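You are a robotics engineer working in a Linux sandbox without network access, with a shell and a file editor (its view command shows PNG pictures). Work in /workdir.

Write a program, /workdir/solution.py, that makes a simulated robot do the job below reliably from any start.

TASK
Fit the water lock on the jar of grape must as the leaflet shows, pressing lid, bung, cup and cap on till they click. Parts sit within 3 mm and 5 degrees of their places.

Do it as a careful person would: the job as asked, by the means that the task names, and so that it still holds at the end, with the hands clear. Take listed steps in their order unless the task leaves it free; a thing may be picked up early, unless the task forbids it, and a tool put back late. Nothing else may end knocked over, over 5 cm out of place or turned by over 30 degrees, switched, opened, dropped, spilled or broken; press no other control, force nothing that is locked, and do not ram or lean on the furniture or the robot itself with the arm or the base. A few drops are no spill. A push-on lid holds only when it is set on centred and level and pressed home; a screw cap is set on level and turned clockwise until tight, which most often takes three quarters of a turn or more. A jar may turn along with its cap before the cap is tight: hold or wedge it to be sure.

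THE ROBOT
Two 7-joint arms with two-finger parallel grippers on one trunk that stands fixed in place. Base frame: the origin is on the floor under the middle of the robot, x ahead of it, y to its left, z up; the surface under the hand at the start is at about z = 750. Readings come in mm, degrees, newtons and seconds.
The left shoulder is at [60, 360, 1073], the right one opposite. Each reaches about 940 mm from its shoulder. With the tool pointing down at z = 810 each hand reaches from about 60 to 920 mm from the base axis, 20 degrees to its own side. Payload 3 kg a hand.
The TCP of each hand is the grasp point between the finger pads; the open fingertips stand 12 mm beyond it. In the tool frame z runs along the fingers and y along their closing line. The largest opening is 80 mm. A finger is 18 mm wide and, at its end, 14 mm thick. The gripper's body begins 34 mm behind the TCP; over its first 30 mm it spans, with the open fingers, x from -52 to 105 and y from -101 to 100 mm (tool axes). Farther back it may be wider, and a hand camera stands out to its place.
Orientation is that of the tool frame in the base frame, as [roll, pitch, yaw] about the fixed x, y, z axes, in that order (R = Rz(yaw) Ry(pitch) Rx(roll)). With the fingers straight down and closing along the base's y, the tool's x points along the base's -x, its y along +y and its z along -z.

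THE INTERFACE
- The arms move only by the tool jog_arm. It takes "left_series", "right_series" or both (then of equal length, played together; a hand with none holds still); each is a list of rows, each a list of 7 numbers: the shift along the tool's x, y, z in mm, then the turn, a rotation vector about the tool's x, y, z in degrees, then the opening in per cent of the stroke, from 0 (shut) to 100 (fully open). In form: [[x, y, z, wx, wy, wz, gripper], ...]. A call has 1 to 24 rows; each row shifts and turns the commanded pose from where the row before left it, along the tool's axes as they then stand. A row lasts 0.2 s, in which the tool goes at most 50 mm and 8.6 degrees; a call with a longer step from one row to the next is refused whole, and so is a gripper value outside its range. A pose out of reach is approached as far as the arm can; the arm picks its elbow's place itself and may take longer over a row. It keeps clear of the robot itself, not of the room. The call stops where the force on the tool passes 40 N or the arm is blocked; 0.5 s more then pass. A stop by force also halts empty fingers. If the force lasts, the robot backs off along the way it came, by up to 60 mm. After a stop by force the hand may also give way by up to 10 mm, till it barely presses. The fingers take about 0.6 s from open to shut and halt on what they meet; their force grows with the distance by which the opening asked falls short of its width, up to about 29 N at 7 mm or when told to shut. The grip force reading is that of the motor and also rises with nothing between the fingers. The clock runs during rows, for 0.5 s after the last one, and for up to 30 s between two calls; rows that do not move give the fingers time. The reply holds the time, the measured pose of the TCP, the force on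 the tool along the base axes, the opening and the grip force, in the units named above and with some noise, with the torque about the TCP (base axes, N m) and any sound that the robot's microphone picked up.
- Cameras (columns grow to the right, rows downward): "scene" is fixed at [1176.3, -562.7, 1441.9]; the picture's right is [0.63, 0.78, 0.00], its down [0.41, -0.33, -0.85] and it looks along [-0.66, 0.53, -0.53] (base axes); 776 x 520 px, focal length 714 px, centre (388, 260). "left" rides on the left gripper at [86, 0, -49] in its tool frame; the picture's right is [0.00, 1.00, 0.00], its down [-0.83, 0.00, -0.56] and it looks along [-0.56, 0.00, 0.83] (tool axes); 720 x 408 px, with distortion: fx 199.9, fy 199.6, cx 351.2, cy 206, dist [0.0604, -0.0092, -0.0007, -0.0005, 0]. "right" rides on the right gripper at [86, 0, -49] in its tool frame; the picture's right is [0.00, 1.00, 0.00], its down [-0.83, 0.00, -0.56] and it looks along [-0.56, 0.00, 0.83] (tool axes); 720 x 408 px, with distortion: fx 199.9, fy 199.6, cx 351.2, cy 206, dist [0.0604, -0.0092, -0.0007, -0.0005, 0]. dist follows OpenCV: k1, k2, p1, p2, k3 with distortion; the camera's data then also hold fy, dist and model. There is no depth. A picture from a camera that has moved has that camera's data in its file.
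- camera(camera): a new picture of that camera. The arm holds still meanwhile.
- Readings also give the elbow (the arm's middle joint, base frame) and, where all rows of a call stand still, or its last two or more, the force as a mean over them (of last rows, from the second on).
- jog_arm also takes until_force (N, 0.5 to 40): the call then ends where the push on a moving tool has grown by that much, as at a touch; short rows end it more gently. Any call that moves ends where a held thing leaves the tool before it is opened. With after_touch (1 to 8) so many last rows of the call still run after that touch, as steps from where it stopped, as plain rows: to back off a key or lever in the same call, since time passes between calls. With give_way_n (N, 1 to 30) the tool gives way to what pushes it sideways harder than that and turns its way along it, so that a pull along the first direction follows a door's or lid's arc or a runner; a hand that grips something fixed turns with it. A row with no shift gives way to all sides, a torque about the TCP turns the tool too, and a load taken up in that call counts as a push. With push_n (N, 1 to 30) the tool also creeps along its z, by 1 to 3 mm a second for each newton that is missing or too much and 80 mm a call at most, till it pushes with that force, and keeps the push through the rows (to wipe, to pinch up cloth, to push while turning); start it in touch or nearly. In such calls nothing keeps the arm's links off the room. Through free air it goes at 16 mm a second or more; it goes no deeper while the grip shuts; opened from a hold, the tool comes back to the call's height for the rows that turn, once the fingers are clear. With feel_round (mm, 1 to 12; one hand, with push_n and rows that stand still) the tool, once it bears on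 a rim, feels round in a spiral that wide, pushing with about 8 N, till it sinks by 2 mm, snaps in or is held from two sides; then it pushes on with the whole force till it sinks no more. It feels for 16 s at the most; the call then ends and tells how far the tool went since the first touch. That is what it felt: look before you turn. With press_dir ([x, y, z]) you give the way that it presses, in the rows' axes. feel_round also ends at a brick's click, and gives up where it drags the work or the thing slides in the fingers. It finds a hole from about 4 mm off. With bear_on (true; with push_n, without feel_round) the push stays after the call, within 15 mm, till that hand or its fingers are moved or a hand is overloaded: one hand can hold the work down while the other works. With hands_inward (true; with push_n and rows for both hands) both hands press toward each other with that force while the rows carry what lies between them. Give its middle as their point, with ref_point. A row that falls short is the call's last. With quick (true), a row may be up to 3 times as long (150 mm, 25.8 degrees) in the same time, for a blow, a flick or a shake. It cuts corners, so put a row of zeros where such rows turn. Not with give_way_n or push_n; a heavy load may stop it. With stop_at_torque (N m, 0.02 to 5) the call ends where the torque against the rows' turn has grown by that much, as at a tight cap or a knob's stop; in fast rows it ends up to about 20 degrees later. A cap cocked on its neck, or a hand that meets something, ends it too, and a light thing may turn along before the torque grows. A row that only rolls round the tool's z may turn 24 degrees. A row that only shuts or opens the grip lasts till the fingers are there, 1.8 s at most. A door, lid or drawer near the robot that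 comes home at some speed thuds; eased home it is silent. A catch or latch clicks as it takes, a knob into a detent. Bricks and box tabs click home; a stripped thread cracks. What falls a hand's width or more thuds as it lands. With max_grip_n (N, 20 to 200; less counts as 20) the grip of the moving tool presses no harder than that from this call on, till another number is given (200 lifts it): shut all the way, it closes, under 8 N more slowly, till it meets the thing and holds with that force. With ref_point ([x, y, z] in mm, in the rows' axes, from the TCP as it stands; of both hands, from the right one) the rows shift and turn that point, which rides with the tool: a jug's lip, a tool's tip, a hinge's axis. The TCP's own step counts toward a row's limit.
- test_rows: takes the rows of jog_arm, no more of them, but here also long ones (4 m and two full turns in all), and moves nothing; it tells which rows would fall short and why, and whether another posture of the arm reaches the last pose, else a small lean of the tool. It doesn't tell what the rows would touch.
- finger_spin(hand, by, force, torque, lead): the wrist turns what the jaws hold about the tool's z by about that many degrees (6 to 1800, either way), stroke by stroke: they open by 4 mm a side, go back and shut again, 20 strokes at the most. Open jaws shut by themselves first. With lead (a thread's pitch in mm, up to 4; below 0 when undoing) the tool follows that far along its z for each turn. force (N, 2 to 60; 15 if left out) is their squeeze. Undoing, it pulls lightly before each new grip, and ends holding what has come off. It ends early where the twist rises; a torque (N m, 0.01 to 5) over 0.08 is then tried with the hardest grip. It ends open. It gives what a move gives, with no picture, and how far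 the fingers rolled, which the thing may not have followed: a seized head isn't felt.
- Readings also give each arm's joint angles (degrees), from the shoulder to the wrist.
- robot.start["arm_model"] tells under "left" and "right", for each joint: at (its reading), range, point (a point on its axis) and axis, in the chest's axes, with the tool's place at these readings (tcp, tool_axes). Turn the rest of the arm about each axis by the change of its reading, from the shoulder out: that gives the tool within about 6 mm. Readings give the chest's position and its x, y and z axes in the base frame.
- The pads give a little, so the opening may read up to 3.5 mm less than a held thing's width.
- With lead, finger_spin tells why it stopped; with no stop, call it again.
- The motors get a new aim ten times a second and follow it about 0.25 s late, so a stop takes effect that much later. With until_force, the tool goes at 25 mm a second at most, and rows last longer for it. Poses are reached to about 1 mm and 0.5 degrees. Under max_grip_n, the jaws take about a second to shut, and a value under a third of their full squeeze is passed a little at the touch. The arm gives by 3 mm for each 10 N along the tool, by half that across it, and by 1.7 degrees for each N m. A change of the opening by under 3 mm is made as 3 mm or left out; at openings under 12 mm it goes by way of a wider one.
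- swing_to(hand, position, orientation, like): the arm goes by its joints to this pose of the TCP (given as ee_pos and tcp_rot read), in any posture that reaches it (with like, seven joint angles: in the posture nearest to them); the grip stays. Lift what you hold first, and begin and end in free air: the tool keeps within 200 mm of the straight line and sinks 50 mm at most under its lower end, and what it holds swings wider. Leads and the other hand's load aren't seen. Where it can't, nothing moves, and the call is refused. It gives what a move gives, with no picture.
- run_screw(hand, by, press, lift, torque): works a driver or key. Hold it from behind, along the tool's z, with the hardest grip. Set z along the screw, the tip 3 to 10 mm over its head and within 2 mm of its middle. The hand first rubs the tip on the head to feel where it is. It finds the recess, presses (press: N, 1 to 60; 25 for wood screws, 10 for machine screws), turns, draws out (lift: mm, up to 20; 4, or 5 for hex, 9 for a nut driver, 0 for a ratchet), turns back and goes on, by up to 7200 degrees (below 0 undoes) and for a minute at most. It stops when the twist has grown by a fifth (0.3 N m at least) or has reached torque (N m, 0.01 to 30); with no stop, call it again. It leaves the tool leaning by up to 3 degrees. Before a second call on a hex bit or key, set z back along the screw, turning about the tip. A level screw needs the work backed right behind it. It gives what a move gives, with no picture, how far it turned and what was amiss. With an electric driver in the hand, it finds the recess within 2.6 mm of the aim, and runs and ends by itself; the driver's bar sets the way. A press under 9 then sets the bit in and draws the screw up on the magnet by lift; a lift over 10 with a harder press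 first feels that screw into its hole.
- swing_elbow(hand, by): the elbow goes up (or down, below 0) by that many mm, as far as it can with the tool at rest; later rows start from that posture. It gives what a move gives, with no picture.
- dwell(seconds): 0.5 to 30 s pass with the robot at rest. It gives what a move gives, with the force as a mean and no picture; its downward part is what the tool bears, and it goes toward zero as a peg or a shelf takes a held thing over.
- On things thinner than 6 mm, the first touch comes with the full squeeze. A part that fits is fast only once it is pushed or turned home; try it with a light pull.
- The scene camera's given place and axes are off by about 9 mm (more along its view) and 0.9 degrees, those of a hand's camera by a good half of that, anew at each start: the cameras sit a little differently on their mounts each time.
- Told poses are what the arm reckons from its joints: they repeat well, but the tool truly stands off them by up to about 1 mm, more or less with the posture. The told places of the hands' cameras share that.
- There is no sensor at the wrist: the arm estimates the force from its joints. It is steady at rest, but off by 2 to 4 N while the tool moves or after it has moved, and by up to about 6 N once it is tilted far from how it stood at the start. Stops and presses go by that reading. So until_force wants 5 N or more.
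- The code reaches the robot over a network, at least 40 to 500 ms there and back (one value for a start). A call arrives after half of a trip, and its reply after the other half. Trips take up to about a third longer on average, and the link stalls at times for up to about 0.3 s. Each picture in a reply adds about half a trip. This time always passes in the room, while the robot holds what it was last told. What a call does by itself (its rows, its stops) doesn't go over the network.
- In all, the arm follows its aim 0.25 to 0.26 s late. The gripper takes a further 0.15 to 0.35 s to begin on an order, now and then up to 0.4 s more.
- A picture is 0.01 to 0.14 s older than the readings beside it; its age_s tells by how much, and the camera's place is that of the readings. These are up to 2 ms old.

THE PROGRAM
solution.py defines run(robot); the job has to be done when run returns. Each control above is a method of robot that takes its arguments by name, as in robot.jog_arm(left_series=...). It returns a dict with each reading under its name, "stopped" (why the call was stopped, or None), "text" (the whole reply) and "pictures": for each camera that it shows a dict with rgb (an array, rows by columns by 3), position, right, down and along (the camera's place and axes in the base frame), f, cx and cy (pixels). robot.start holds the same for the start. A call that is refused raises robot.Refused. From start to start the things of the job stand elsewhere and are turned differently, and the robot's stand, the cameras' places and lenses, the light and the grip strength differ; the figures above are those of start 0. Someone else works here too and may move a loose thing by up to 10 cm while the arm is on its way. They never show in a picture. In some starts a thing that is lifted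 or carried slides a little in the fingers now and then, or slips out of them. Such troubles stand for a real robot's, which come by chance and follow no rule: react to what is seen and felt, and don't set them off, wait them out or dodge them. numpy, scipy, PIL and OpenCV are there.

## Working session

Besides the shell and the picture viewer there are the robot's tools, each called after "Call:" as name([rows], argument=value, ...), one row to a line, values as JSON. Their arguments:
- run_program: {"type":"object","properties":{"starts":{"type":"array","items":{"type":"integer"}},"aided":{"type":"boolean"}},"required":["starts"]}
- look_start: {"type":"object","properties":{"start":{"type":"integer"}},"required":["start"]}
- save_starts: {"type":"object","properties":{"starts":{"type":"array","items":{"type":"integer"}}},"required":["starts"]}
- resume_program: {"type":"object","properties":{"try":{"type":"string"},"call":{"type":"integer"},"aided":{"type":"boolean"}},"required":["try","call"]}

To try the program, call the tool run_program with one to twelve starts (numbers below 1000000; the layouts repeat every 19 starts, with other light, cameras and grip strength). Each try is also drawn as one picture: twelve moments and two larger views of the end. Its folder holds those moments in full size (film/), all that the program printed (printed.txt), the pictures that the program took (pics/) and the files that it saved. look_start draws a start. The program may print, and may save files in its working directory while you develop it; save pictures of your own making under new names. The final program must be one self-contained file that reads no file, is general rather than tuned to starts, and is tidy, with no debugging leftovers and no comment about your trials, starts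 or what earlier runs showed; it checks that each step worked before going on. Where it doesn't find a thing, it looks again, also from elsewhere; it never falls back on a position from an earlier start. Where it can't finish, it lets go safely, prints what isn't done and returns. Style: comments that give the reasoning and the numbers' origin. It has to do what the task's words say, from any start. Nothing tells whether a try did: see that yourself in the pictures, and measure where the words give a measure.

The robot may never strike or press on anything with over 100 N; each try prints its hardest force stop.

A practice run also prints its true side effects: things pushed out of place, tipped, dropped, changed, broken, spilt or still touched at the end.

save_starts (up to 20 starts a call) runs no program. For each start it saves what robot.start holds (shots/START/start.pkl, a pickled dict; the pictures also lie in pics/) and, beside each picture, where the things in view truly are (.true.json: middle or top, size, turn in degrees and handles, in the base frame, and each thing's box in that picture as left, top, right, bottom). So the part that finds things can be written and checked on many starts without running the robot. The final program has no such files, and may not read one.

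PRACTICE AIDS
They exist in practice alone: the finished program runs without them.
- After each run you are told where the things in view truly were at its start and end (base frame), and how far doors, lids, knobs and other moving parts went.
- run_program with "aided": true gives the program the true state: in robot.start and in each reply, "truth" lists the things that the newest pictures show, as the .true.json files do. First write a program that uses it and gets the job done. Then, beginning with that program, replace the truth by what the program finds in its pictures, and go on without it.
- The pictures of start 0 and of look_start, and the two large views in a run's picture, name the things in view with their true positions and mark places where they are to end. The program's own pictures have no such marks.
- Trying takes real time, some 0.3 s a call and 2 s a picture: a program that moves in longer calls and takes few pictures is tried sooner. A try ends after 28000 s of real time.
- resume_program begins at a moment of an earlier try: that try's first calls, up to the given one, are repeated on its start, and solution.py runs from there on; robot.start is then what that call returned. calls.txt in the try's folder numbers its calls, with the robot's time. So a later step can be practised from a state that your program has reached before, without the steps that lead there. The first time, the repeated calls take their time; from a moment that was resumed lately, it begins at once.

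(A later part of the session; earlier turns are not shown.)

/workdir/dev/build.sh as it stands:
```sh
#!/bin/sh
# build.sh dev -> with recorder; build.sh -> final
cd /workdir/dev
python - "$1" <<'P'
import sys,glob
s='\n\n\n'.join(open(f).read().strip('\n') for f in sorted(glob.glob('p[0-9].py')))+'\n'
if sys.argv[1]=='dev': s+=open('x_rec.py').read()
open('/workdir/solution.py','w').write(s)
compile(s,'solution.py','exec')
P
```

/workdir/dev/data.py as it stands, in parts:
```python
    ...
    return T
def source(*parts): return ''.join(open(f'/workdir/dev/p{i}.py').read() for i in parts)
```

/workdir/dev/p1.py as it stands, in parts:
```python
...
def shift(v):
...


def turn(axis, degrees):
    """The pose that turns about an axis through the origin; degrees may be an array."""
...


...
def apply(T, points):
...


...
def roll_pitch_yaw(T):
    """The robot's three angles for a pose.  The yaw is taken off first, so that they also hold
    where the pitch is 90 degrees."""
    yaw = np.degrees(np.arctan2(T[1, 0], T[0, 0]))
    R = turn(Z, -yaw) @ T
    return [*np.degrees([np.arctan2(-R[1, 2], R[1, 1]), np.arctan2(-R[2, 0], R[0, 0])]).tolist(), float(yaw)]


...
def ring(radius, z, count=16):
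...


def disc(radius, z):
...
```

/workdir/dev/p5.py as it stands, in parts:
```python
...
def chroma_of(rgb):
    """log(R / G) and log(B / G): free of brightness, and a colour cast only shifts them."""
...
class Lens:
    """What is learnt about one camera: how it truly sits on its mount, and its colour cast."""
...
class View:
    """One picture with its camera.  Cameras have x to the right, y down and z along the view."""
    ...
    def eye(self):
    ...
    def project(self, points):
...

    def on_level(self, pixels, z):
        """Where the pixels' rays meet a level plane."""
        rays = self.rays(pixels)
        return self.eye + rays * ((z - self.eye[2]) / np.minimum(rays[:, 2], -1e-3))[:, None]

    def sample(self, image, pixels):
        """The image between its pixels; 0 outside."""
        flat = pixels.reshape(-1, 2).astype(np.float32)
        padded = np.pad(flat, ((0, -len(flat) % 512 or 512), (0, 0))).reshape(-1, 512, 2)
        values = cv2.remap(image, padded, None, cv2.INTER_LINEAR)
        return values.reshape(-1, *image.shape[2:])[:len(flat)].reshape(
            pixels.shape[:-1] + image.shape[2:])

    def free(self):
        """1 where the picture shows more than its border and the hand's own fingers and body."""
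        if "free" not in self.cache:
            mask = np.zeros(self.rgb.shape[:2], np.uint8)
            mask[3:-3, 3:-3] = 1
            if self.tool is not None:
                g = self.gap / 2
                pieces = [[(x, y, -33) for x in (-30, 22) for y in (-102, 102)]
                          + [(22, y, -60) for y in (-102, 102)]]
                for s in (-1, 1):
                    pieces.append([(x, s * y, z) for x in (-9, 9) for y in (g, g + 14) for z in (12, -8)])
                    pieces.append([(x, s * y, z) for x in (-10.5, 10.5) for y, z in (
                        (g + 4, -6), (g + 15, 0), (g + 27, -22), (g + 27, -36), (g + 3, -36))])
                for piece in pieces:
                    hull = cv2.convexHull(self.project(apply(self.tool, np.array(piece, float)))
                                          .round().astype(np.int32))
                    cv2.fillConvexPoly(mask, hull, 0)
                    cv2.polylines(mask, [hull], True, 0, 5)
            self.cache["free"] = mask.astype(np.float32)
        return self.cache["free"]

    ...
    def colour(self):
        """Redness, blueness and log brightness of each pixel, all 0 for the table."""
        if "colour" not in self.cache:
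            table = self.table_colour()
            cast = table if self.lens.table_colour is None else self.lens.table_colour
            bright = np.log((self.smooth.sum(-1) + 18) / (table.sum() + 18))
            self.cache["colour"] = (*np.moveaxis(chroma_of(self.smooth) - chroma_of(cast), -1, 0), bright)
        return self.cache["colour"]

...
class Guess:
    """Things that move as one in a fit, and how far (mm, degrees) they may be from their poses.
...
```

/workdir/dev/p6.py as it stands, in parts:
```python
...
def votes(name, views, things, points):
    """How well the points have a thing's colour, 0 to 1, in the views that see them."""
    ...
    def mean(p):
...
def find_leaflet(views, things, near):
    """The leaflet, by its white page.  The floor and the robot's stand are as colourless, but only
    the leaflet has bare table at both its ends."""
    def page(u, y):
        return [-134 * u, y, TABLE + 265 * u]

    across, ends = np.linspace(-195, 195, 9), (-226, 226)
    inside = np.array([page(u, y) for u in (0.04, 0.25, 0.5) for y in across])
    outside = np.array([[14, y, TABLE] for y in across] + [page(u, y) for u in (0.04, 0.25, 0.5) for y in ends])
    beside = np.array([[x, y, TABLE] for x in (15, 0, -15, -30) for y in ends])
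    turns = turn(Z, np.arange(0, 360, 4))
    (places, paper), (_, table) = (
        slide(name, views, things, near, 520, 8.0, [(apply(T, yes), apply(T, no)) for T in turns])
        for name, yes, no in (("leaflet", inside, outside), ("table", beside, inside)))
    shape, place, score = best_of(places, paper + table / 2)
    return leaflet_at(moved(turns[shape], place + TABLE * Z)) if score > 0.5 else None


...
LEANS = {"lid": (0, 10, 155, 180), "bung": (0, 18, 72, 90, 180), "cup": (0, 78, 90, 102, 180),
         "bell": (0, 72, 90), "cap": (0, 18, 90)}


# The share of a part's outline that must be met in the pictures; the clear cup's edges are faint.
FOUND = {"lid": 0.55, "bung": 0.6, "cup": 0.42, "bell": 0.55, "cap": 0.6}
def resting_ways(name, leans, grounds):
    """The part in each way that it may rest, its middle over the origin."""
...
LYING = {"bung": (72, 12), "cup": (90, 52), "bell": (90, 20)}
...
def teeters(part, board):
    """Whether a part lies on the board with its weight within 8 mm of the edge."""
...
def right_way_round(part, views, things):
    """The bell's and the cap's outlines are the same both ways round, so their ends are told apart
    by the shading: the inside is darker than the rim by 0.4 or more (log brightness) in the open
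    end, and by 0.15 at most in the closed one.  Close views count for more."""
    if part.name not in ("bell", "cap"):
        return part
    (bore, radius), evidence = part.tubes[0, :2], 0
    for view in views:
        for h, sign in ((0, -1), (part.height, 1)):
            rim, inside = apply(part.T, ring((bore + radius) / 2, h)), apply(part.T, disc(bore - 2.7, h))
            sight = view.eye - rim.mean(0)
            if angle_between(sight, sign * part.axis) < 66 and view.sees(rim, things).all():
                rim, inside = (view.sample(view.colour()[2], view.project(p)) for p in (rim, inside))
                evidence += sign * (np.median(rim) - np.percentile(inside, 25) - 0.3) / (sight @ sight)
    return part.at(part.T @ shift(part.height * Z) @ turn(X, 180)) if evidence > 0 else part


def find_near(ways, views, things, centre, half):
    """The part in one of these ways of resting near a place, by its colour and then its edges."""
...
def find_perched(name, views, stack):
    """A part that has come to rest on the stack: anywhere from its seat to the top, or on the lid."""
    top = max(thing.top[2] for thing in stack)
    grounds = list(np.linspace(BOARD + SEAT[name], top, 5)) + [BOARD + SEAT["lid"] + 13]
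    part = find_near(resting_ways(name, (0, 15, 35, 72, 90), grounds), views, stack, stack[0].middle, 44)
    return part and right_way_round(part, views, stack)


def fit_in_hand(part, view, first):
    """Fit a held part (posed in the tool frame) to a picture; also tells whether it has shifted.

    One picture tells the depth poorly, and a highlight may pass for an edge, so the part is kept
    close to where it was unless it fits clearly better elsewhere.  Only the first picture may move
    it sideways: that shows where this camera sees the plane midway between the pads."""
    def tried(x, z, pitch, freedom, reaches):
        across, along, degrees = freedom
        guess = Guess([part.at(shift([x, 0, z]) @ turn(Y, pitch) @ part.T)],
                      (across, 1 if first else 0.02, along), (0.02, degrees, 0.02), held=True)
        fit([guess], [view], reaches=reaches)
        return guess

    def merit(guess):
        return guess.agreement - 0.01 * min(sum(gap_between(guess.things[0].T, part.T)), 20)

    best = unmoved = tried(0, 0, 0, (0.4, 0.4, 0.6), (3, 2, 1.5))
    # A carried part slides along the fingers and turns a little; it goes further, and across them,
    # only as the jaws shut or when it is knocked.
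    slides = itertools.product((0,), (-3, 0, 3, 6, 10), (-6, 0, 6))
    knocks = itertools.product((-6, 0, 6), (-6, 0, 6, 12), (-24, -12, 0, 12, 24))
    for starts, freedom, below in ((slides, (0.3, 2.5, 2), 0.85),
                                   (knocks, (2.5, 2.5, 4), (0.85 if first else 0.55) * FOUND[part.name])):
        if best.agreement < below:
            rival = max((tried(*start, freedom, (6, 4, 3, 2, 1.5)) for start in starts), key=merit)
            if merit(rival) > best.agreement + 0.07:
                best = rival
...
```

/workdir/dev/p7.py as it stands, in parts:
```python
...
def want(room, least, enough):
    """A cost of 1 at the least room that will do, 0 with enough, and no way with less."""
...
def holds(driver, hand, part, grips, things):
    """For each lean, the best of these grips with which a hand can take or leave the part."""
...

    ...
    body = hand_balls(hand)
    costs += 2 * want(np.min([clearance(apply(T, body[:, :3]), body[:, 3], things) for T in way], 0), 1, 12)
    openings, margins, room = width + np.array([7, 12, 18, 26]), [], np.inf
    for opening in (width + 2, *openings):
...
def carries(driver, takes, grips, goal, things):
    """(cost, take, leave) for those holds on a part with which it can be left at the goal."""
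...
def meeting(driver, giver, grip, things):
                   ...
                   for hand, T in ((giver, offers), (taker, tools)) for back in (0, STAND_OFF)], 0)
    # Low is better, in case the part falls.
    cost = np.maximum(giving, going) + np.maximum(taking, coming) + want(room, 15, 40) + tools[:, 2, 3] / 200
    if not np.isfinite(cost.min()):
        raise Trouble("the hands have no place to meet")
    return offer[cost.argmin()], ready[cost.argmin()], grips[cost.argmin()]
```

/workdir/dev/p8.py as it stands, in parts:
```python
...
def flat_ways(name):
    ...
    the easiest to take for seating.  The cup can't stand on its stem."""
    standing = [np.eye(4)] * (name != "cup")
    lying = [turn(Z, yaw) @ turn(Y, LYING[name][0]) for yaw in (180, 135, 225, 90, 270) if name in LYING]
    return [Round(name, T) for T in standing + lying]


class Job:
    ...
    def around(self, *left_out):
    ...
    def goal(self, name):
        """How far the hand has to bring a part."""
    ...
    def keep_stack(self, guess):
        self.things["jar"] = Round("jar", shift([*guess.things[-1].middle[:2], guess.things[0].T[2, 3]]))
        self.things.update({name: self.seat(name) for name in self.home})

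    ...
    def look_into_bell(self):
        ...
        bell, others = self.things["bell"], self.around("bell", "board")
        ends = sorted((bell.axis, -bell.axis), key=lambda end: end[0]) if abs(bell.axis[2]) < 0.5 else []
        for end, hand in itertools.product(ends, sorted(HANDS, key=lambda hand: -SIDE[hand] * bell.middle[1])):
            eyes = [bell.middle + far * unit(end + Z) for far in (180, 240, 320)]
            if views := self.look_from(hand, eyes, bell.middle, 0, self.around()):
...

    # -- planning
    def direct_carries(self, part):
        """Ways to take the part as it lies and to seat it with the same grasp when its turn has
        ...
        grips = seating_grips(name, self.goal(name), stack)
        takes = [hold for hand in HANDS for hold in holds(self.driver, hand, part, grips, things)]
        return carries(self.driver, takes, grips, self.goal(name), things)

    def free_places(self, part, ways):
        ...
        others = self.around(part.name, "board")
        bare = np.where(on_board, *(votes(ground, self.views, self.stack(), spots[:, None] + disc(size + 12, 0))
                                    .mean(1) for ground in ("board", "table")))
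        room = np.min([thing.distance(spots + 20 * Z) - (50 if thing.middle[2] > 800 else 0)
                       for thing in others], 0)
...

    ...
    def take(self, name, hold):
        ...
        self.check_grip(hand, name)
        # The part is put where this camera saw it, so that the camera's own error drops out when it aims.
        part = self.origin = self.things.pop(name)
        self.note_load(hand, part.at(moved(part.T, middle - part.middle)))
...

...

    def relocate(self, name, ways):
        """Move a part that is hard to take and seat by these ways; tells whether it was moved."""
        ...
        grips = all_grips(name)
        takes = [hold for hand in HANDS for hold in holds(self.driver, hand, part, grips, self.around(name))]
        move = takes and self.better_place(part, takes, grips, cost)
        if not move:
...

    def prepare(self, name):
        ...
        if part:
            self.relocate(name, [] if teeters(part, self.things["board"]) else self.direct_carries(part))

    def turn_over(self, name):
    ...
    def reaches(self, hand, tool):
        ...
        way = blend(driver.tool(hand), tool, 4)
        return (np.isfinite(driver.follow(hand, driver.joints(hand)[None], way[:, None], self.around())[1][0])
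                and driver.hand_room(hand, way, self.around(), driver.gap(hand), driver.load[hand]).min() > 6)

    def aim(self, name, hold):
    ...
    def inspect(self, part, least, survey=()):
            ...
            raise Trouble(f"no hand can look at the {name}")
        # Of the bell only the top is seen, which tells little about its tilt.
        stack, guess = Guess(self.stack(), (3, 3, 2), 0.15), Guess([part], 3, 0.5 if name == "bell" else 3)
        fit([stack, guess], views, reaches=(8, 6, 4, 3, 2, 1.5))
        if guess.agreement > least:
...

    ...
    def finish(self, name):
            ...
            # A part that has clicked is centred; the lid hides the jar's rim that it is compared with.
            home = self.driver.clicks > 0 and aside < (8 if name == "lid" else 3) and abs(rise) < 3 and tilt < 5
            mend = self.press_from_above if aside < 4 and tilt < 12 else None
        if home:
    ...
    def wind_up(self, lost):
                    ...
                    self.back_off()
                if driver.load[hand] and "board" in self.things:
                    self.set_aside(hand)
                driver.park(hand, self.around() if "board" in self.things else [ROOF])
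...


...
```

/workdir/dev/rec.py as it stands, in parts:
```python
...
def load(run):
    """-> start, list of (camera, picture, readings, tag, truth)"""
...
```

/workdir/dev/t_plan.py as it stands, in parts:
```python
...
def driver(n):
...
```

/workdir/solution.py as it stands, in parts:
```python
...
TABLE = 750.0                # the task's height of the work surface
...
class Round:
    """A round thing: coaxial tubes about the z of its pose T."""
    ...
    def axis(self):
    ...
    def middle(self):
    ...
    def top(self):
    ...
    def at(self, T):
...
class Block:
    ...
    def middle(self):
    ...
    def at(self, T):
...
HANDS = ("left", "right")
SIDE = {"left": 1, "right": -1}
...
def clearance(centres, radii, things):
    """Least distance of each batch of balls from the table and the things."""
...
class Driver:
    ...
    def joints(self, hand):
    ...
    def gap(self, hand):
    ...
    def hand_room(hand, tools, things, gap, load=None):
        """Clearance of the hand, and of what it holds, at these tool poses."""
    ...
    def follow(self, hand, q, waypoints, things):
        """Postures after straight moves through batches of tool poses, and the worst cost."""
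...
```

```bash
cd /workdir/dev; python - <<'E'
def edit(p,*pairs):
    p='/workdir/dev/'+p; s=open(p).read()
    for a,b in pairs:
        assert s.count(a)==1,(p,a,s.count(a))
        s=s.replace(a,b)
    open(p,'w').write(s)
edit('p1.py',
('''    yaw = np.degrees(np.arctan2(T[1, 0], T[0, 0]))
    R = turn(Z, -yaw) @ T
    return [*np.degrees([np.arctan2(-R[1, 2], R[1, 1]), np.arctan2(-R[2, 0], R[0, 0])]).tolist(), float(yaw)]
''','''    yaw = np.arctan2(T[1, 0], T[0, 0])
    R = turn(Z, -np.degrees(yaw)) @ T
    return np.degrees([np.arctan2(-R[1, 2], R[1, 1]), np.arctan2(-R[2, 0], R[0, 0]), yaw]).tolist()
'''))
s=open('p5.py').read()
onl=s[s.index('    def on_level'):s.index('    def sample')]
open('t_onlevel.txt','w').write(onl)
edit('p5.py',(onl,''),
('''                    pieces.append([(x, s * y, z) for x in (-9, 9) for y in (g, g + 14) for z in (12, -8)])
''','''                    pieces.append(list(itertools.product((-9, 9), (s * g, s * (g + 14)), (12, -8))))
'''),
('''            self.cache["colour"] = (*np.moveaxis(chroma_of(self.smooth) - chroma_of(cast), -1, 0), bright)
''','''            red, blue = np.moveaxis(chroma_of(self.smooth) - chroma_of(cast), -1, 0)
            self.cache["colour"] = red, blue, bright
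'''))
edit('p6.py',
('''    outside = np.array([[14, y, TABLE] for y in across] + [page(u, y) for u in (0.04, 0.25, 0.5) for y in ends])
''','''    outside = np.array([[14, y, TABLE] for y in across]
                       + [page(u, y) for u in (0.04, 0.25, 0.5) for y in ends])
'''),
('''            rim, inside = apply(part.T, ring((bore + radius) / 2, h)), apply(part.T, disc(bore - 2.7, h))
''','''            rim = apply(part.T, ring((bore + radius) / 2, h))
            inside = apply(part.T, disc(bore - 2.7, h))
'''),
('''    part = find_near(resting_ways(name, (0, 15, 35, 72, 90), grounds), views, stack, stack[0].middle, 44)
''','''    ways = resting_ways(name, (0, 15, 35, 72, 90), grounds)
    part = find_near(ways, views, stack, stack[0].middle, 44)
'''),
('''    for starts, freedom, below in ((slides, (0.3, 2.5, 2), 0.85),
                                   (knocks, (2.5, 2.5, 4), (0.85 if first else 0.55) * FOUND[part.name])):
''','''    poor = (0.85 if first else 0.55) * FOUND[part.name]
    for starts, freedom, below in ((slides, (0.3, 2.5, 2), 0.85), (knocks, (2.5, 2.5, 4), poor)):
'''),
('''"cap": (0, 18, 90)}


# The share''','''"cap": (0, 18, 90)}
# The share'''))
edit('p7.py',
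('''    costs += 2 * want(np.min([clearance(apply(T, body[:, :3]), body[:, 3], things) for T in way], 0), 1, 12)
''','''    body_room = np.min([clearance(apply(T, body[:, :3]), body[:, 3], things) for T in way], 0)
    costs += 2 * want(body_room, 1, 12)
'''),
('''    # Low is better, in case the part falls.
    cost = np.maximum(giving, going) + np.maximum(taking, coming) + want(room, 15, 40) + tools[:, 2, 3] / 200
''','''    cost = np.maximum(giving, going) + np.maximum(taking, coming) + want(room, 15, 40)
    cost += tools[:, 2, 3] / 200                 # low is better, in case the part falls
'''))
edit('p8.py',
('''    standing = [np.eye(4)] * (name != "cup")
    lying = [turn(Z, yaw) @ turn(Y, LYING[name][0]) for yaw in (180, 135, 225, 90, 270) if name in LYING]
    return [Round(name, T) for T in standing + lying]
''','''    ways = [] if name == "cup" else [np.eye(4)]
    if name in LYING:
        ways += [turn(Z, yaw) @ turn(Y, LYING[name][0]) for yaw in (180, 135, 225, 90, 270)]
    return [Round(name, T) for T in ways]
'''),
('''        self.things["jar"] = Round("jar", shift([*guess.things[-1].middle[:2], guess.things[0].T[2, 3]]))
''','''        jar, top = guess.things[0], guess.things[-1]
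        self.things["jar"] = jar.at(shift([*top.middle[:2], jar.T[2, 3]]))
'''),
('''        ends = sorted((bell.axis, -bell.axis), key=lambda end: end[0]) if abs(bell.axis[2]) < 0.5 else []
        for end, hand in itertools.product(ends, sorted(HANDS, key=lambda hand: -SIDE[hand] * bell.middle[1])):
''','''        if abs(bell.axis[2]) >= 0.5:
            return
        ends = sorted((bell.axis, -bell.axis), key=lambda end: end[0])
        hands = sorted(HANDS, key=lambda hand: -SIDE[hand] * bell.middle[1])
        for end, hand in itertools.product(ends, hands):
'''),
('''        bare = np.where(on_board, *(votes(ground, self.views, self.stack(), spots[:, None] + disc(size + 12, 0))
                                    .mean(1) for ground in ("board", "table")))
''','''        patches = spots[:, None] + disc(size + 12, 0)
        bare = np.where(on_board, *(votes(ground, self.views, self.stack(), patches).mean(1)
                                    for ground in ("board", "table")))
'''),
('''        # The part is put where this camera saw it, so that the camera's own error drops out when it aims.
''','''        # The part counts as where this camera saw it, so the camera's error drops out when it aims.
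'''),
('''    def relocate(self, name, ways):''','''    def takes(self, part, grips, things):
        return [hold for hand in HANDS for hold in holds(self.driver, hand, part, grips, things)]

    def relocate(self, name, ways):'''),
('''        takes = [hold for hand in HANDS for hold in holds(self.driver, hand, part, grips, self.around(name))]
''','''        takes = self.takes(part, grips, self.around(name))
'''),
('''        takes = [hold for hand in HANDS for hold in holds(self.driver, hand, part, grips, things)]
        return carries(self.driver, takes, grips, self.goal(name), things)
''','''        return carries(self.driver, self.takes(part, grips, things), grips, self.goal(name), things)
'''),
('''        takes = [hold for hand in HANDS
                 for hold in holds(self.driver, hand, self.things[name], grips, self.around(name))]
''','''        takes = self.takes(self.things[name], grips, self.around(name))
'''),
('''            self.relocate(name, [] if teeters(part, self.things["board"]) else self.direct_carries(part))
''','''            unsafe = teeters(part, self.things["board"])
            self.relocate(name, [] if unsafe else self.direct_carries(part))
'''),
('''        return (np.isfinite(driver.follow(hand, driver.joints(hand)[None], way[:, None], self.around())[1][0])
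                and driver.hand_room(hand, way, self.around(), driver.gap(hand), driver.load[hand]).min() > 6)
''','''        _, cost = driver.follow(hand, driver.joints(hand)[None], way[:, None], self.around())
        room = driver.hand_room(hand, way, self.around(), driver.gap(hand), driver.load[hand])
        return np.isfinite(cost[0]) and room.min() > 6
'''),
('''        # Of the bell only the top is seen, which tells little about its tilt.
        stack, guess = Guess(self.stack(), (3, 3, 2), 0.15), Guess([part], 3, 0.5 if name == "bell" else 3)
''','''        stack = Guess(self.stack(), (3, 3, 2), 0.15)
        # Of the bell only the top is seen, which tells little about its tilt.
        guess = Guess([part], 3, 0.5 if name == "bell" else 3)
'''),
('''            home = self.driver.clicks > 0 and aside < (8 if name == "lid" else 3) and abs(rise) < 3 and tilt < 5
''','''            centred = aside < (8 if name == "lid" else 3)
            home = self.driver.clicks > 0 and centred and abs(rise) < 3 and tilt < 5
'''),
('''                if driver.load[hand] and "board" in self.things:
''','''                if driver.load[hand]:
'''))
# move takes() into the planning section
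s=open('p8.py').read()
t='''    def takes(self, part, grips, things):
        return [hold for hand in HANDS for hold in holds(self.driver, hand, part, grips, things)]

'''
s=s.replace(t,'').replace('    # -- planning\n','    # -- planning\n'+t)
open('p8.py','w').write(s)
E
grep -l on_level *.py; ./build.sh; cd ..; awk 'length>104{print FNR": "length": "$0}' solution.py; wc -l solution.py; grep -n -i -E "start [0-9]|trial|earlier|tried|debug|truth|open\(|pickle|layout" solution.py; grep -n "print(" solution.py
```

```text
2012 solution.py
1126:    """A loose part on the table or the board: the three best patches of its colour are tried."""
1157:    def tried(x, z, pitch, freedom, reaches):
1167:    best = unmoved = tried(0, 0, 0, (0.4, 0.4, 0.6), (3, 2, 1.5))
1175:            rival = max((tried(*start, freedom, (6, 4, 3, 2, 1.5)) for start in starts), key=merit)
1750:        # After two setbacks with the best grasp, the next best are tried.
1690:        print(f"Moving the {name} to a better place.")
1711:        print(f"Turning the {name} over.")
1937:            print(f"The {name} is fitted.")
1986:                print(f"Trouble: {trouble}.")
2005:                print(f"Trouble: {trouble}.")
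2008:        print("Not done: " + ", ".join(left) + " not fitted." if left else "The water lock is fitted.")
```

```bash
cd /workdir; cp solution.py dev/final_v1.py; tail -5 solution.py; md5sum solution.py
```

```text
        print("Not done: " + ", ".join(left) + " not fitted." if left else "The water lock is fitted.")


def run(robot):
    Job(robot).run()
e3e20daa3595cb3b1f42a44b6f725402  solution.py
```

Call:
run_program(starts=[200,201,202,203,204,205,206,207,208,209,210,211])

```text
start 200: the program ran to its end; ended at 370 s after 305 calls; force stops 0; side effects: none; picture: runs/024_start200/film.png
truly, at the start (base frame, mm): water lock bell middle [715.0, 168.0, 761.0], turned 177.0 degrees; collared lid middle [559.0, -276.0, 772.0], turned 141.0 degrees; rubber bung middle [663.0, -145.0, 771.0], turned 161.0 degrees; water lock cup middle [567.0, 162.0, 773.0], turned 125.0 degrees; vented cap middle [630.0, 95.0, 765.0], turned 90.0 degrees; water lock leaflet middle [306.0, -342.0, 883.0], turned 90.0 degrees; jar of grape must middle [570.0, -75.0, 840.0], turned 90.0 degrees; wine board middle [590.0, -75.0, 768.0], turned 90.0 degrees
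truly, at the end (base frame, mm): water lock bell middle [571.0, -75.0, 978.0], turned -123.0 degrees; collared lid middle [571.0, -75.0, 928.0], turned 139.0 degrees; rubber bung middle [571.0, -75.0, 941.0], turned 55.0 degrees; water lock cup middle [571.0, -75.0, 969.0], turned 44.0 degrees; vented cap middle [571.0, -75.0, 1006.0], turned -165.0 degrees; water lock leaflet middle [306.0, -342.0, 883.0], turned 90.0 degrees
The lid is fitted.
The bung is fitted.
The cup is fitted.
The bell is fitted.
The cap is fitted.
The water lock is fitted.

start 201: the program ran to its end; ended at 464 s after 374 calls; force stops 0; side effects: none; picture: runs/024_start201/film.png
truly, at the start (base frame, mm): water lock bell middle [735.0, 68.0, 778.0], turned -177.0 degrees; collared lid middle [731.0, 158.0, 772.0], turned 177.0 degrees; rubber bung middle [648.0, 56.0, 771.0], turned -78.0 degrees; water lock cup middle [774.0, -190.0, 779.0], turned 45.0 degrees; vented cap middle [647.0, -116.0, 765.0], turned 12.0 degrees; jar of grape must middle [780.0, -25.0, 840.0], turned -90.0 degrees
truly, at the end (base frame, mm): water lock bell middle [781.0, -25.0, 979.0], turned -133.0 degrees; collared lid middle [781.0, -25.0, 928.0], turned 162.0 degrees; rubber bung middle [781.0, -25.0, 941.0], turned -73.0 degrees; water lock cup middle [781.0, -25.0, 969.0], turned 159.0 degrees; vented cap middle [781.0, -25.0, 1006.0], turned 78.0 degrees
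Moving the cup to a better place.
The lid is fitted.
The bung is fitted.
The cup is fitted.
The bell is fitted.
The cap is fitted.
The water lock is fitted.

start 202: the program ran to its end; ended at 576 s after 348 calls; force stops 0; side effects: none; picture: runs/024_start202/film.png
truly, at the start (base frame, mm): water lock bell middle [708.0, -60.0, 778.0], turned 66.0 degrees; collared lid middle [553.0, -209.0, 772.0], turned 78.0 degrees; rubber bung middle [689.0, -135.0, 771.0], turned -53.0 degrees; water lock cup middle [485.0, 114.0, 779.0], turned -178.0 degrees; vented cap middle [707.0, 114.0, 765.0], turned 63.0 degrees; jar of grape must middle [570.0, -25.0, 840.0], turned 90.0 degrees; water lock leaflet middle [329.0, -274.0, 883.0], turned 87.0 degrees; wine board middle [590.0, -25.0, 768.0], turned 90.0 degrees
truly, at the end (base frame, mm): water lock bell middle [570.0, -26.0, 979.0], turned 52.0 degrees; collared lid middle [570.0, -25.0, 928.0], turned 62.0 degrees; rubber bung middle [570.0, -25.0, 941.0], turned 159.0 degrees; water lock cup middle [570.0, -25.0, 969.0], turned 105.0 degrees; vented cap middle [570.0, -25.0, 1006.0], turned -118.0 degrees; water lock leaflet middle [329.0, -274.0, 883.0], turned 87.0 degrees
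The lid is fitted.
The bung is fitted.
The cup is fitted.
Trouble: the bell is not where it was seen.
The bell is fitted.
The cap is fitted.
The water lock is fitted.

start 203: the program ran to its end; ended at 421 s after 303 calls; force stops 0; side effects: none; picture: runs/024_start203/film.png
truly, at the start (base frame, mm): water lock bell middle [531.0, 54.0, 778.0], turned 102.0 degrees; collared lid middle [704.0, 184.0, 772.0], turned -116.0 degrees; rubber bung middle [514.0, -47.0, 765.0], turned 107.0 degrees; water lock cup middle [765.0, -158.0, 779.0], turned -151.0 degrees; vented cap middle [639.0, -152.0, 765.0], turned -89.0 degrees; jar of grape must middle [680.0, -25.0, 840.0], turned -90.0 degrees; water lock leaflet middle [921.0, 223.0, 883.0], turned -94.0 degrees
truly, at the end (base frame, mm): water lock bell middle [682.0, -25.0, 979.0], turned -2.0 degrees; collared lid middle [681.0, -25.0, 928.0], turned -127.0 degrees; rubber bung middle [681.0, -25.0, 941.0], turned -73.0 degrees; water lock cup middle [681.0, -25.0, 969.0], turned -49.0 degrees; vented cap middle [681.0, -25.0, 1006.0], turned -55.0 degrees
The lid is fitted.
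The bung is fitted.
The cup is fitted.
The bell is fitted.
The cap is fitted.
The water lock is fitted.

start 204: the program ran to its end; ended at 479 s after 380 calls; force stops 0; side effects: none; picture: runs/024_start204/film.png
truly, at the start (base frame, mm): water lock bell middle [626.0, 108.0, 778.0], turned -88.0 degrees; collared lid middle [551.0, -245.0, 771.0], turned -93.0 degrees; rubber bung middle [547.0, -155.0, 771.0], turned 29.0 degrees; water lock cup middle [462.0, 164.0, 779.0], turned -85.0 degrees; vented cap middle [671.0, -38.0, 765.0], turned 108.0 degrees; water lock leaflet middle [324.0, -361.0, 883.0], turned 91.0 degrees; jar of grape must middle [570.0, -25.0, 840.0], turned 90.0 degrees; wine board middle [590.0, -25.0, 768.0], turned 90.0 degrees
truly, at the end (base frame, mm): water lock bell middle [570.0, -25.0, 979.0], turned -73.0 degrees; collared lid middle [570.0, -25.0, 928.0], turned 12.0 degrees; rubber bung middle [570.0, -25.0, 941.0], turned 30.0 degrees; water lock cup middle [570.0, -25.0, 969.0], turned 58.0 degrees; vented cap middle [570.0, -25.0, 1006.0], turned 79.0 degrees; water lock leaflet middle [324.0, -361.0, 883.0], turned 91.0 degrees
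The lid is fitted.
The bung is fitted.
The cup is fitted.
The bell is fitted.
Trouble: a swing stopped (right hand): the held thing left the tool; the commanded pose is now the measured one.
Turning the cap over.
The cap is fitted.
The water lock is fitted.

start 205: the program ran to its end; ended at 437 s after 350 calls; force stops 0; side effects: none; picture: runs/024_start205/film.png
truly, at the start (base frame, mm): water lock bell middle [689.0, 88.0, 778.0], turned 29.0 degrees; collared lid middle [583.0, -221.0, 772.0], turned 151.0 degrees; rubber bung middle [719.0, -210.0, 771.0], turned 5.0 degrees; water lock cup middle [606.0, 291.0, 771.0], turned -113.0 degrees; vented cap middle [659.0, 151.0, 765.0], turned 71.0 degrees; jar of grape must middle [620.0, -25.0, 840.0], turned 90.0 degrees; water lock leaflet middle [382.0, -298.0, 883.0], turned 94.0 degrees; wine board middle [640.0, -25.0, 768.0], turned 90.0 degrees
truly, at the end (base frame, mm): water lock bell middle [621.0, -25.0, 979.0], turned 79.0 degrees; collared lid middle [621.0, -25.0, 928.0], turned 122.0 degrees; rubber bung middle [621.0, -25.0, 941.0], turned -8.0 degrees; water lock cup middle [621.0, -25.0, 969.0], turned 164.0 degrees; vented cap middle [621.0, -25.0, 1006.0], turned 41.0 degrees; water lock leaflet middle [382.0, -298.0, 883.0], turned 94.0 degrees
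The lid is fitted.
The bung is fitted.
Trouble: a swing stopped (left hand): the held thing left the tool; the commanded pose is now the measured one.
The cup is fitted.
The bell is fitted.
The cap is fitted.
The water lock is fitted.

start 206: the program ran to its end; ended at 535 s after 397 calls; force stops 0; side effects: none; picture: runs/024_start206/film.png
truly, at the start (base frame, mm): water lock bell middle [744.0, 84.0, 761.0], turned 104.0 degrees; collared lid middle [587.0, -333.0, 772.0], turned 3.0 degrees; rubber bung middle [661.0, -234.0, 771.0], turned -134.0 degrees; water lock cup middle [530.0, 114.0, 773.0], turned 125.0 degrees; vented cap middle [643.0, 89.0, 764.0], turned -48.0 degrees; jar of grape must middle [570.0, -125.0, 840.0], turned 90.0 degrees; water lock leaflet middle [335.0, -456.0, 883.0], turned 89.0 degrees; wine board middle [590.0, -125.0, 768.0], turned 90.0 degrees
truly, at the end (base frame, mm): water lock bell middle [570.0, -126.0, 979.0], turned -106.0 degrees; collared lid middle [571.0, -125.0, 928.0], turned 0.0 degrees; rubber bung middle [571.0, -125.0, 941.0], turned 165.0 degrees; water lock cup middle [571.0, -125.0, 969.0], turned 49.0 degrees; vented cap middle [571.0, -125.0, 1006.0], turned -171.0 degrees; water lock leaflet middle [335.0, -456.0, 883.0], turned 89.0 degrees
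Moving the bell to a better place.
The lid is fitted.
The bung is fitted.
The cup is fitted.
The bell is fitted.
The cap is fitted.
The water lock is fitted.

start 207: the program ran to its end; ended at 411 s after 307 calls; force stops 0; side effects: none; picture: runs/024_start207/film.png
truly, at the start (base frame, mm): water lock bell middle [595.0, -3.0, 778.0], turned -110.0 degrees; collared lid middle [693.0, 148.0, 772.0], turned 161.0 degrees; rubber bung middle [504.0, 143.0, 765.0], turned -80.0 degrees; water lock cup middle [779.0, -198.0, 779.0], turned 34.0 degrees; vented cap middle [520.0, -145.0, 763.0], turned 86.0 degrees; jar of grape must middle [680.0, -25.0, 840.0], turned -90.0 degrees; wine board middle [660.0, -25.0, 768.0], turned -90.0 degrees
truly, at the end (base frame, mm): water lock bell middle [682.0, -25.0, 979.0], turned -68.0 degrees; collared lid middle [681.0, -25.0, 928.0], turned 102.0 degrees; rubber bung middle [681.0, -25.0, 941.0], turned -105.0 degrees; water lock cup middle [681.0, -25.0, 969.0], turned -109.0 degrees; vented cap middle [681.0, -25.0, 1006.0], turned -154.0 degrees
The lid is fitted.
The bung is fitted.
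The cup is fitted.
The bell is fitted.
The cap is fitted.
The water lock is fitted.

start 208: the program ran to its end; ended at 570 s after 445 calls; force stops 0; side effects: none; picture: runs/024_start208/film.png
truly, at the start (base frame, mm): water lock bell middle [645.0, -193.0, 778.0], turned 72.0 degrees; collared lid middle [702.0, 176.0, 772.0], turned -178.0 degrees; rubber bung middle [553.0, 179.0, 771.0], turned -180.0 degrees; water lock cup middle [848.0, -205.0, 771.0], turned 121.0 degrees; vented cap middle [540.0, 118.0, 765.0], turned -162.0 degrees; jar of grape must middle [680.0, -25.0, 840.0], turned -90.0 degrees; wine board middle [660.0, -25.0, 768.0], turned -90.0 degrees
truly, at the end (base frame, mm): water lock bell middle [681.0, -24.0, 979.0], turned -7.0 degrees; collared lid middle [681.0, -25.0, 928.0], turned 105.0 degrees; rubber bung middle [681.0, -25.0, 941.0], turned 179.0 degrees; water lock cup middle [681.0, -25.0, 969.0], turned 131.0 degrees; vented cap middle [681.0, -25.0, 1006.0], turned -69.0 degrees
Moving the cup to a better place.
The lid is fitted.
The bung is fitted.
The cup is fitted.
Trouble: the lift of the bell stopped in row 7 (right hand): the held thing left the tool; the commanded pose is now the measured one.
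Trouble: the bell is not where it was seen.
The bell is fitted.
The cap is fitted.
The water lock is fitted.

start 209: the program ran to its end; ended at 529 s after 397 calls; force stops 0; side effects: none; picture: runs/024_start209/film.png
truly, at the start (base frame, mm): water lock bell middle [674.0, -134.0, 778.0], turned -10.0 degrees; collared lid middle [574.0, -192.0, 771.0], turned -3.0 degrees; rubber bung middle [609.0, -74.0, 771.0], turned -29.0 degrees; water lock cup middle [483.0, 224.0, 779.0], turned 99.0 degrees; vented cap middle [678.0, 237.0, 765.0], turned -122.0 degrees; jar of grape must middle [570.0, 25.0, 840.0], turned 90.0 degrees; wine board middle [590.0, 25.0, 768.0], turned 90.0 degrees; water lock leaflet middle [327.0, -226.0, 883.0], turned 95.0 degrees
truly, at the end (base frame, mm): water lock bell middle [572.0, 25.0, 979.0], turned -23.0 degrees; collared lid middle [571.0, 25.0, 928.0], turned 105.0 degrees; rubber bung middle [571.0, 25.0, 941.0], turned -137.0 degrees; water lock cup middle [571.0, 25.0, 969.0], turned -4.0 degrees; vented cap middle [571.0, 25.0, 1006.0], turned 118.0 degrees
Moving the cup to a better place.
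The lid is fitted.
Trouble: the bung is not where it was seen.
The bung is fitted.
The cup is fitted.
The bell is fitted.
The cap is fitted.
The water lock is fitted.

start 210: the program ran to its end; ended at 354 s after 301 calls; force stops 0; side effects: none; picture: runs/024_start210/film.png
truly, at the start (base frame, mm): water lock bell middle [818.0, 21.0, 778.0], turned 74.0 degrees; collared lid middle [692.0, -229.0, 772.0], turned -110.0 degrees; rubber bung middle [789.0, -175.0, 771.0], turned -2.0 degrees; water lock cup middle [605.0, 84.0, 779.0], turned -118.0 degrees; vented cap middle [780.0, 80.0, 765.0], turned -87.0 degrees; water lock leaflet middle [441.0, -378.0, 883.0], turned 91.0 degrees; jar of grape must middle [670.0, -75.0, 840.0], turned 90.0 degrees; wine board middle [690.0, -75.0, 768.0], turned 90.0 degrees
truly, at the end (base frame, mm): water lock bell middle [670.0, -74.0, 979.0], turned 104.0 degrees; collared lid middle [670.0, -75.0, 928.0], turned -25.0 degrees; rubber bung middle [670.0, -75.0, 941.0], turned -81.0 degrees; water lock cup middle [670.0, -75.0, 969.0], turned 48.0 degrees; vented cap middle [670.0, -75.0, 1006.0], turned -99.0 degrees; water lock leaflet middle [441.0, -378.0, 883.0], turned 91.0 degrees
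The lid is fitted.
The bung is fitted.
The cup is fitted.
The bell is fitted.
The cap is fitted.
The water lock is fitted.

start 211: the program ran to its end; ended at 563 s after 454 calls; force stops 0; side effects: none; picture: runs/024_start211/film.png
truly, at the start (base frame, mm): water lock bell middle [838.0, 193.0, 761.0], turned -59.0 degrees; collared lid middle [783.0, -210.0, 772.0], turned -96.0 degrees; rubber bung middle [772.0, -91.0, 771.0], turned -135.0 degrees; water lock cup middle [566.0, 88.0, 779.0], turned -52.0 degrees; vented cap middle [750.0, 82.0, 765.0], turned 106.0 degrees; water lock leaflet middle [428.0, -282.0, 883.0], turned 91.0 degrees; jar of grape must middle [670.0, -25.0, 840.0], turned 90.0 degrees; wine board middle [690.0, -25.0, 768.0], turned 90.0 degrees
truly, at the end (base frame, mm): water lock bell middle [669.0, -24.0, 979.0], turned -133.0 degrees; collared lid middle [670.0, -25.0, 928.0], turned 9.0 degrees; rubber bung middle [670.0, -25.0, 941.0], turned 150.0 degrees; water lock cup middle [670.0, -25.0, 969.0], turned -95.0 degrees; vented cap middle [670.0, -25.0, 1006.0], turned 73.0 degrees; water lock leaflet middle [428.0, -282.0, 883.0], turned 91.0 degrees
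Moving the cup to a better place.
Moving the bell to a better place.
The lid is fitted.
The bung is fitted.
The cup is fitted.
The bell is fitted.
The cap is fitted.
The water lock is fitted.
```

```bash
cd /workdir; ls runs/024_start200 runs/024_start200/film; ls runs/024_start200/pics | tail -16; cat runs/024_start200/pics/$(ls runs/024_start200/pics | grep json | tail -1) | head -c 700; tail -3 runs/024_start200/calls.txt | cut -c1-200
```

```text
runs/024_start200:
calls.txt
film
film.png
pics
printed.txt
solution.py

runs/024_start200/film:
00_0s.png
01_25s.png
02_48s.png
03_78s.png
04_94s.png
05_119s.png
06_143s.png
07_179s.png
08_213s.png
09_266s.png
10_314s.png
11_370s.png
291_left.json
291_left.png
297_left.json
297_left.png
303_left.json
303_left.png
311_left.json
311_left.png
315_left.json
315_left.png
322_left.json
322_left.png
336_left.json
336_left.png
340_left.json
340_left.png
{"position": [541.6, -2.1, 1123.3], "right": [0.9388, 0.3446, 0.0007], "down": [0.2462, -0.6722, 0.6982], "along": [0.2411, -0.6553, -0.7159], "f": 199.9, "cx": 351.2, "cy": 206.0, "fy": 199.6, "dist": [0.0604, -0.0092, -0.0007, -0.0005, 0], "model": "radial", "age_s": 0.024}303 365.4 s camera
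304 368.0 s swing_to
305 369.7 s swing_to
```

View /workdir/runs/024_start204/film.png

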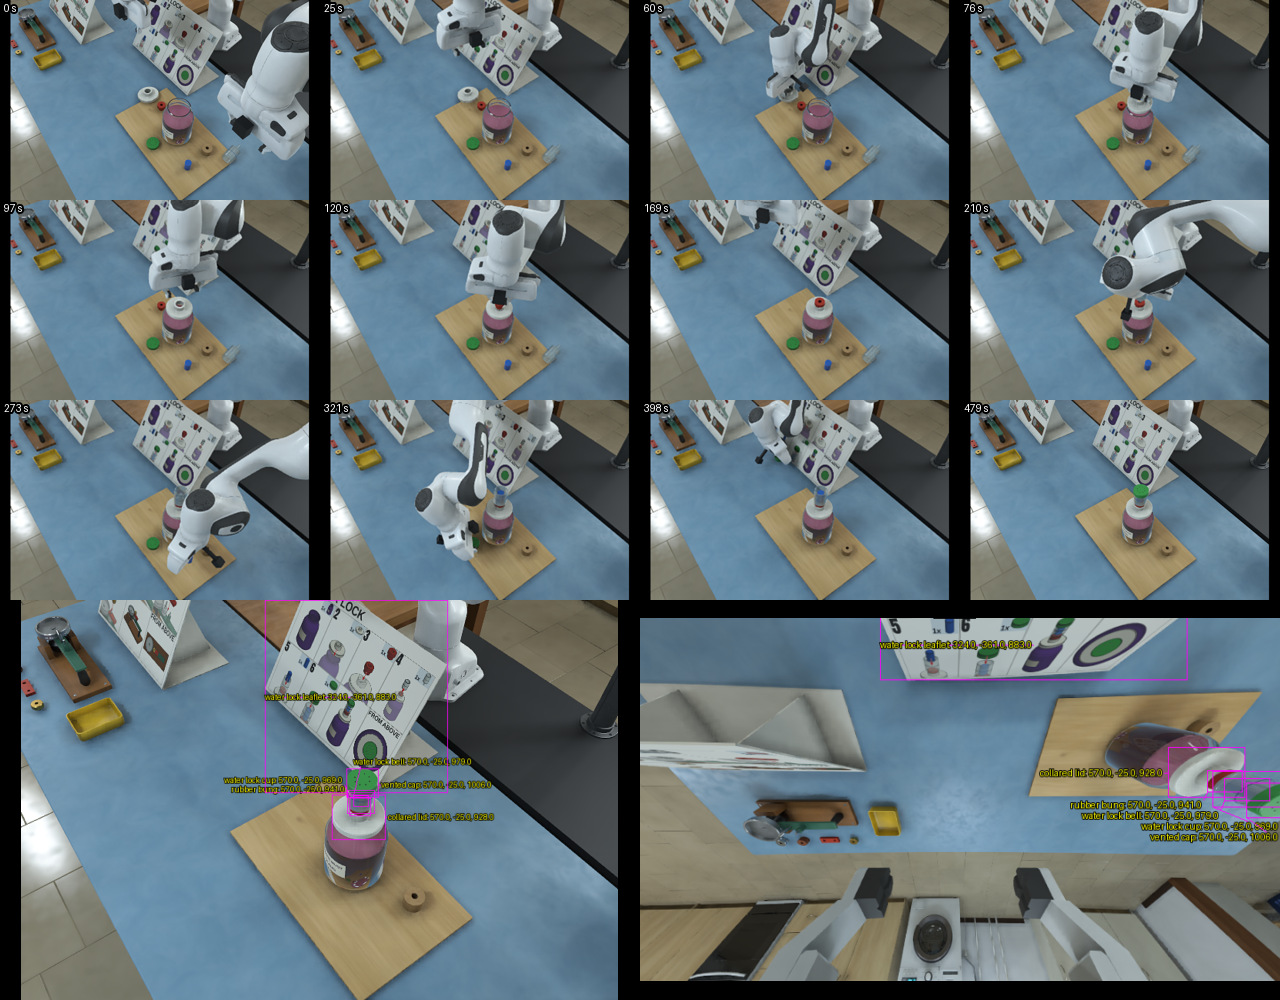

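```bash
cd /workdir/dev; cat > t_end.py <<'E'
import sys,glob,json,cv2,numpy as np,re
sys.path.insert(0,'/workdir/dev')
import final_v1 as S
tiles=[]
for run in sorted(glob.glob('/workdir/runs/'+sys.argv[1]+'*')):
    n=int(run.split('start')[-1])
    jar=[t for f in glob.glob(f'/workdir/shots/{n%19}/pics/*.true.json')+glob.glob(f'/workdir/shots/{n%19}/*.true.json') for t in (lambda j:j if isinstance(j,list) else j.get('things',[]))(json.load(open(f))) if t['name'].startswith('jar')][0]
    xy=jar.get('centre',jar.get('middle'))[:2]
    V=[]
    for f in sorted(glob.glob(run+'/pics/*.png')):
        p=json.load(open(f[:-4]+'.json')); p['rgb']=cv2.imread(f); V.append(S.View(p,S.Lens()))
    def crop(v,z,half=34):
        c=v.project(np.array([[*xy,z]]))[0]
        return cv2.resize(cv2.getRectSubPix(v.rgb.astype(np.uint8),(2*half,2*half),tuple(map(float,c))),(204,204),interpolation=cv2.INTER_CUBIC)
    # steep looks at the bell: eye 45..60 beside and 122..160 over its top
    B=[v for v in V if min(np.hypot(np.linalg.norm(v.eye[:2]-xy)-a,v.eye[2]-998.5-b) for a,b in S.STEEP_EYES)<6]
    t=np.hstack([crop(B[-1],990) if B else np.zeros((204,204,3),np.uint8),crop(V[-1],985,46)])
    cv2.putText(t,str(n),(4,18),0,0.6,(0,255,255),2); tiles.append(t)
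tiles+=[0*tiles[0]]*(-len(tiles)%3)
cv2.imwrite('v.png',np.vstack([np.hstack(tiles[i:i+3]) for i in range(0,len(tiles),3)]))
E
python t_end.py 024
```

```text
(no output)
```

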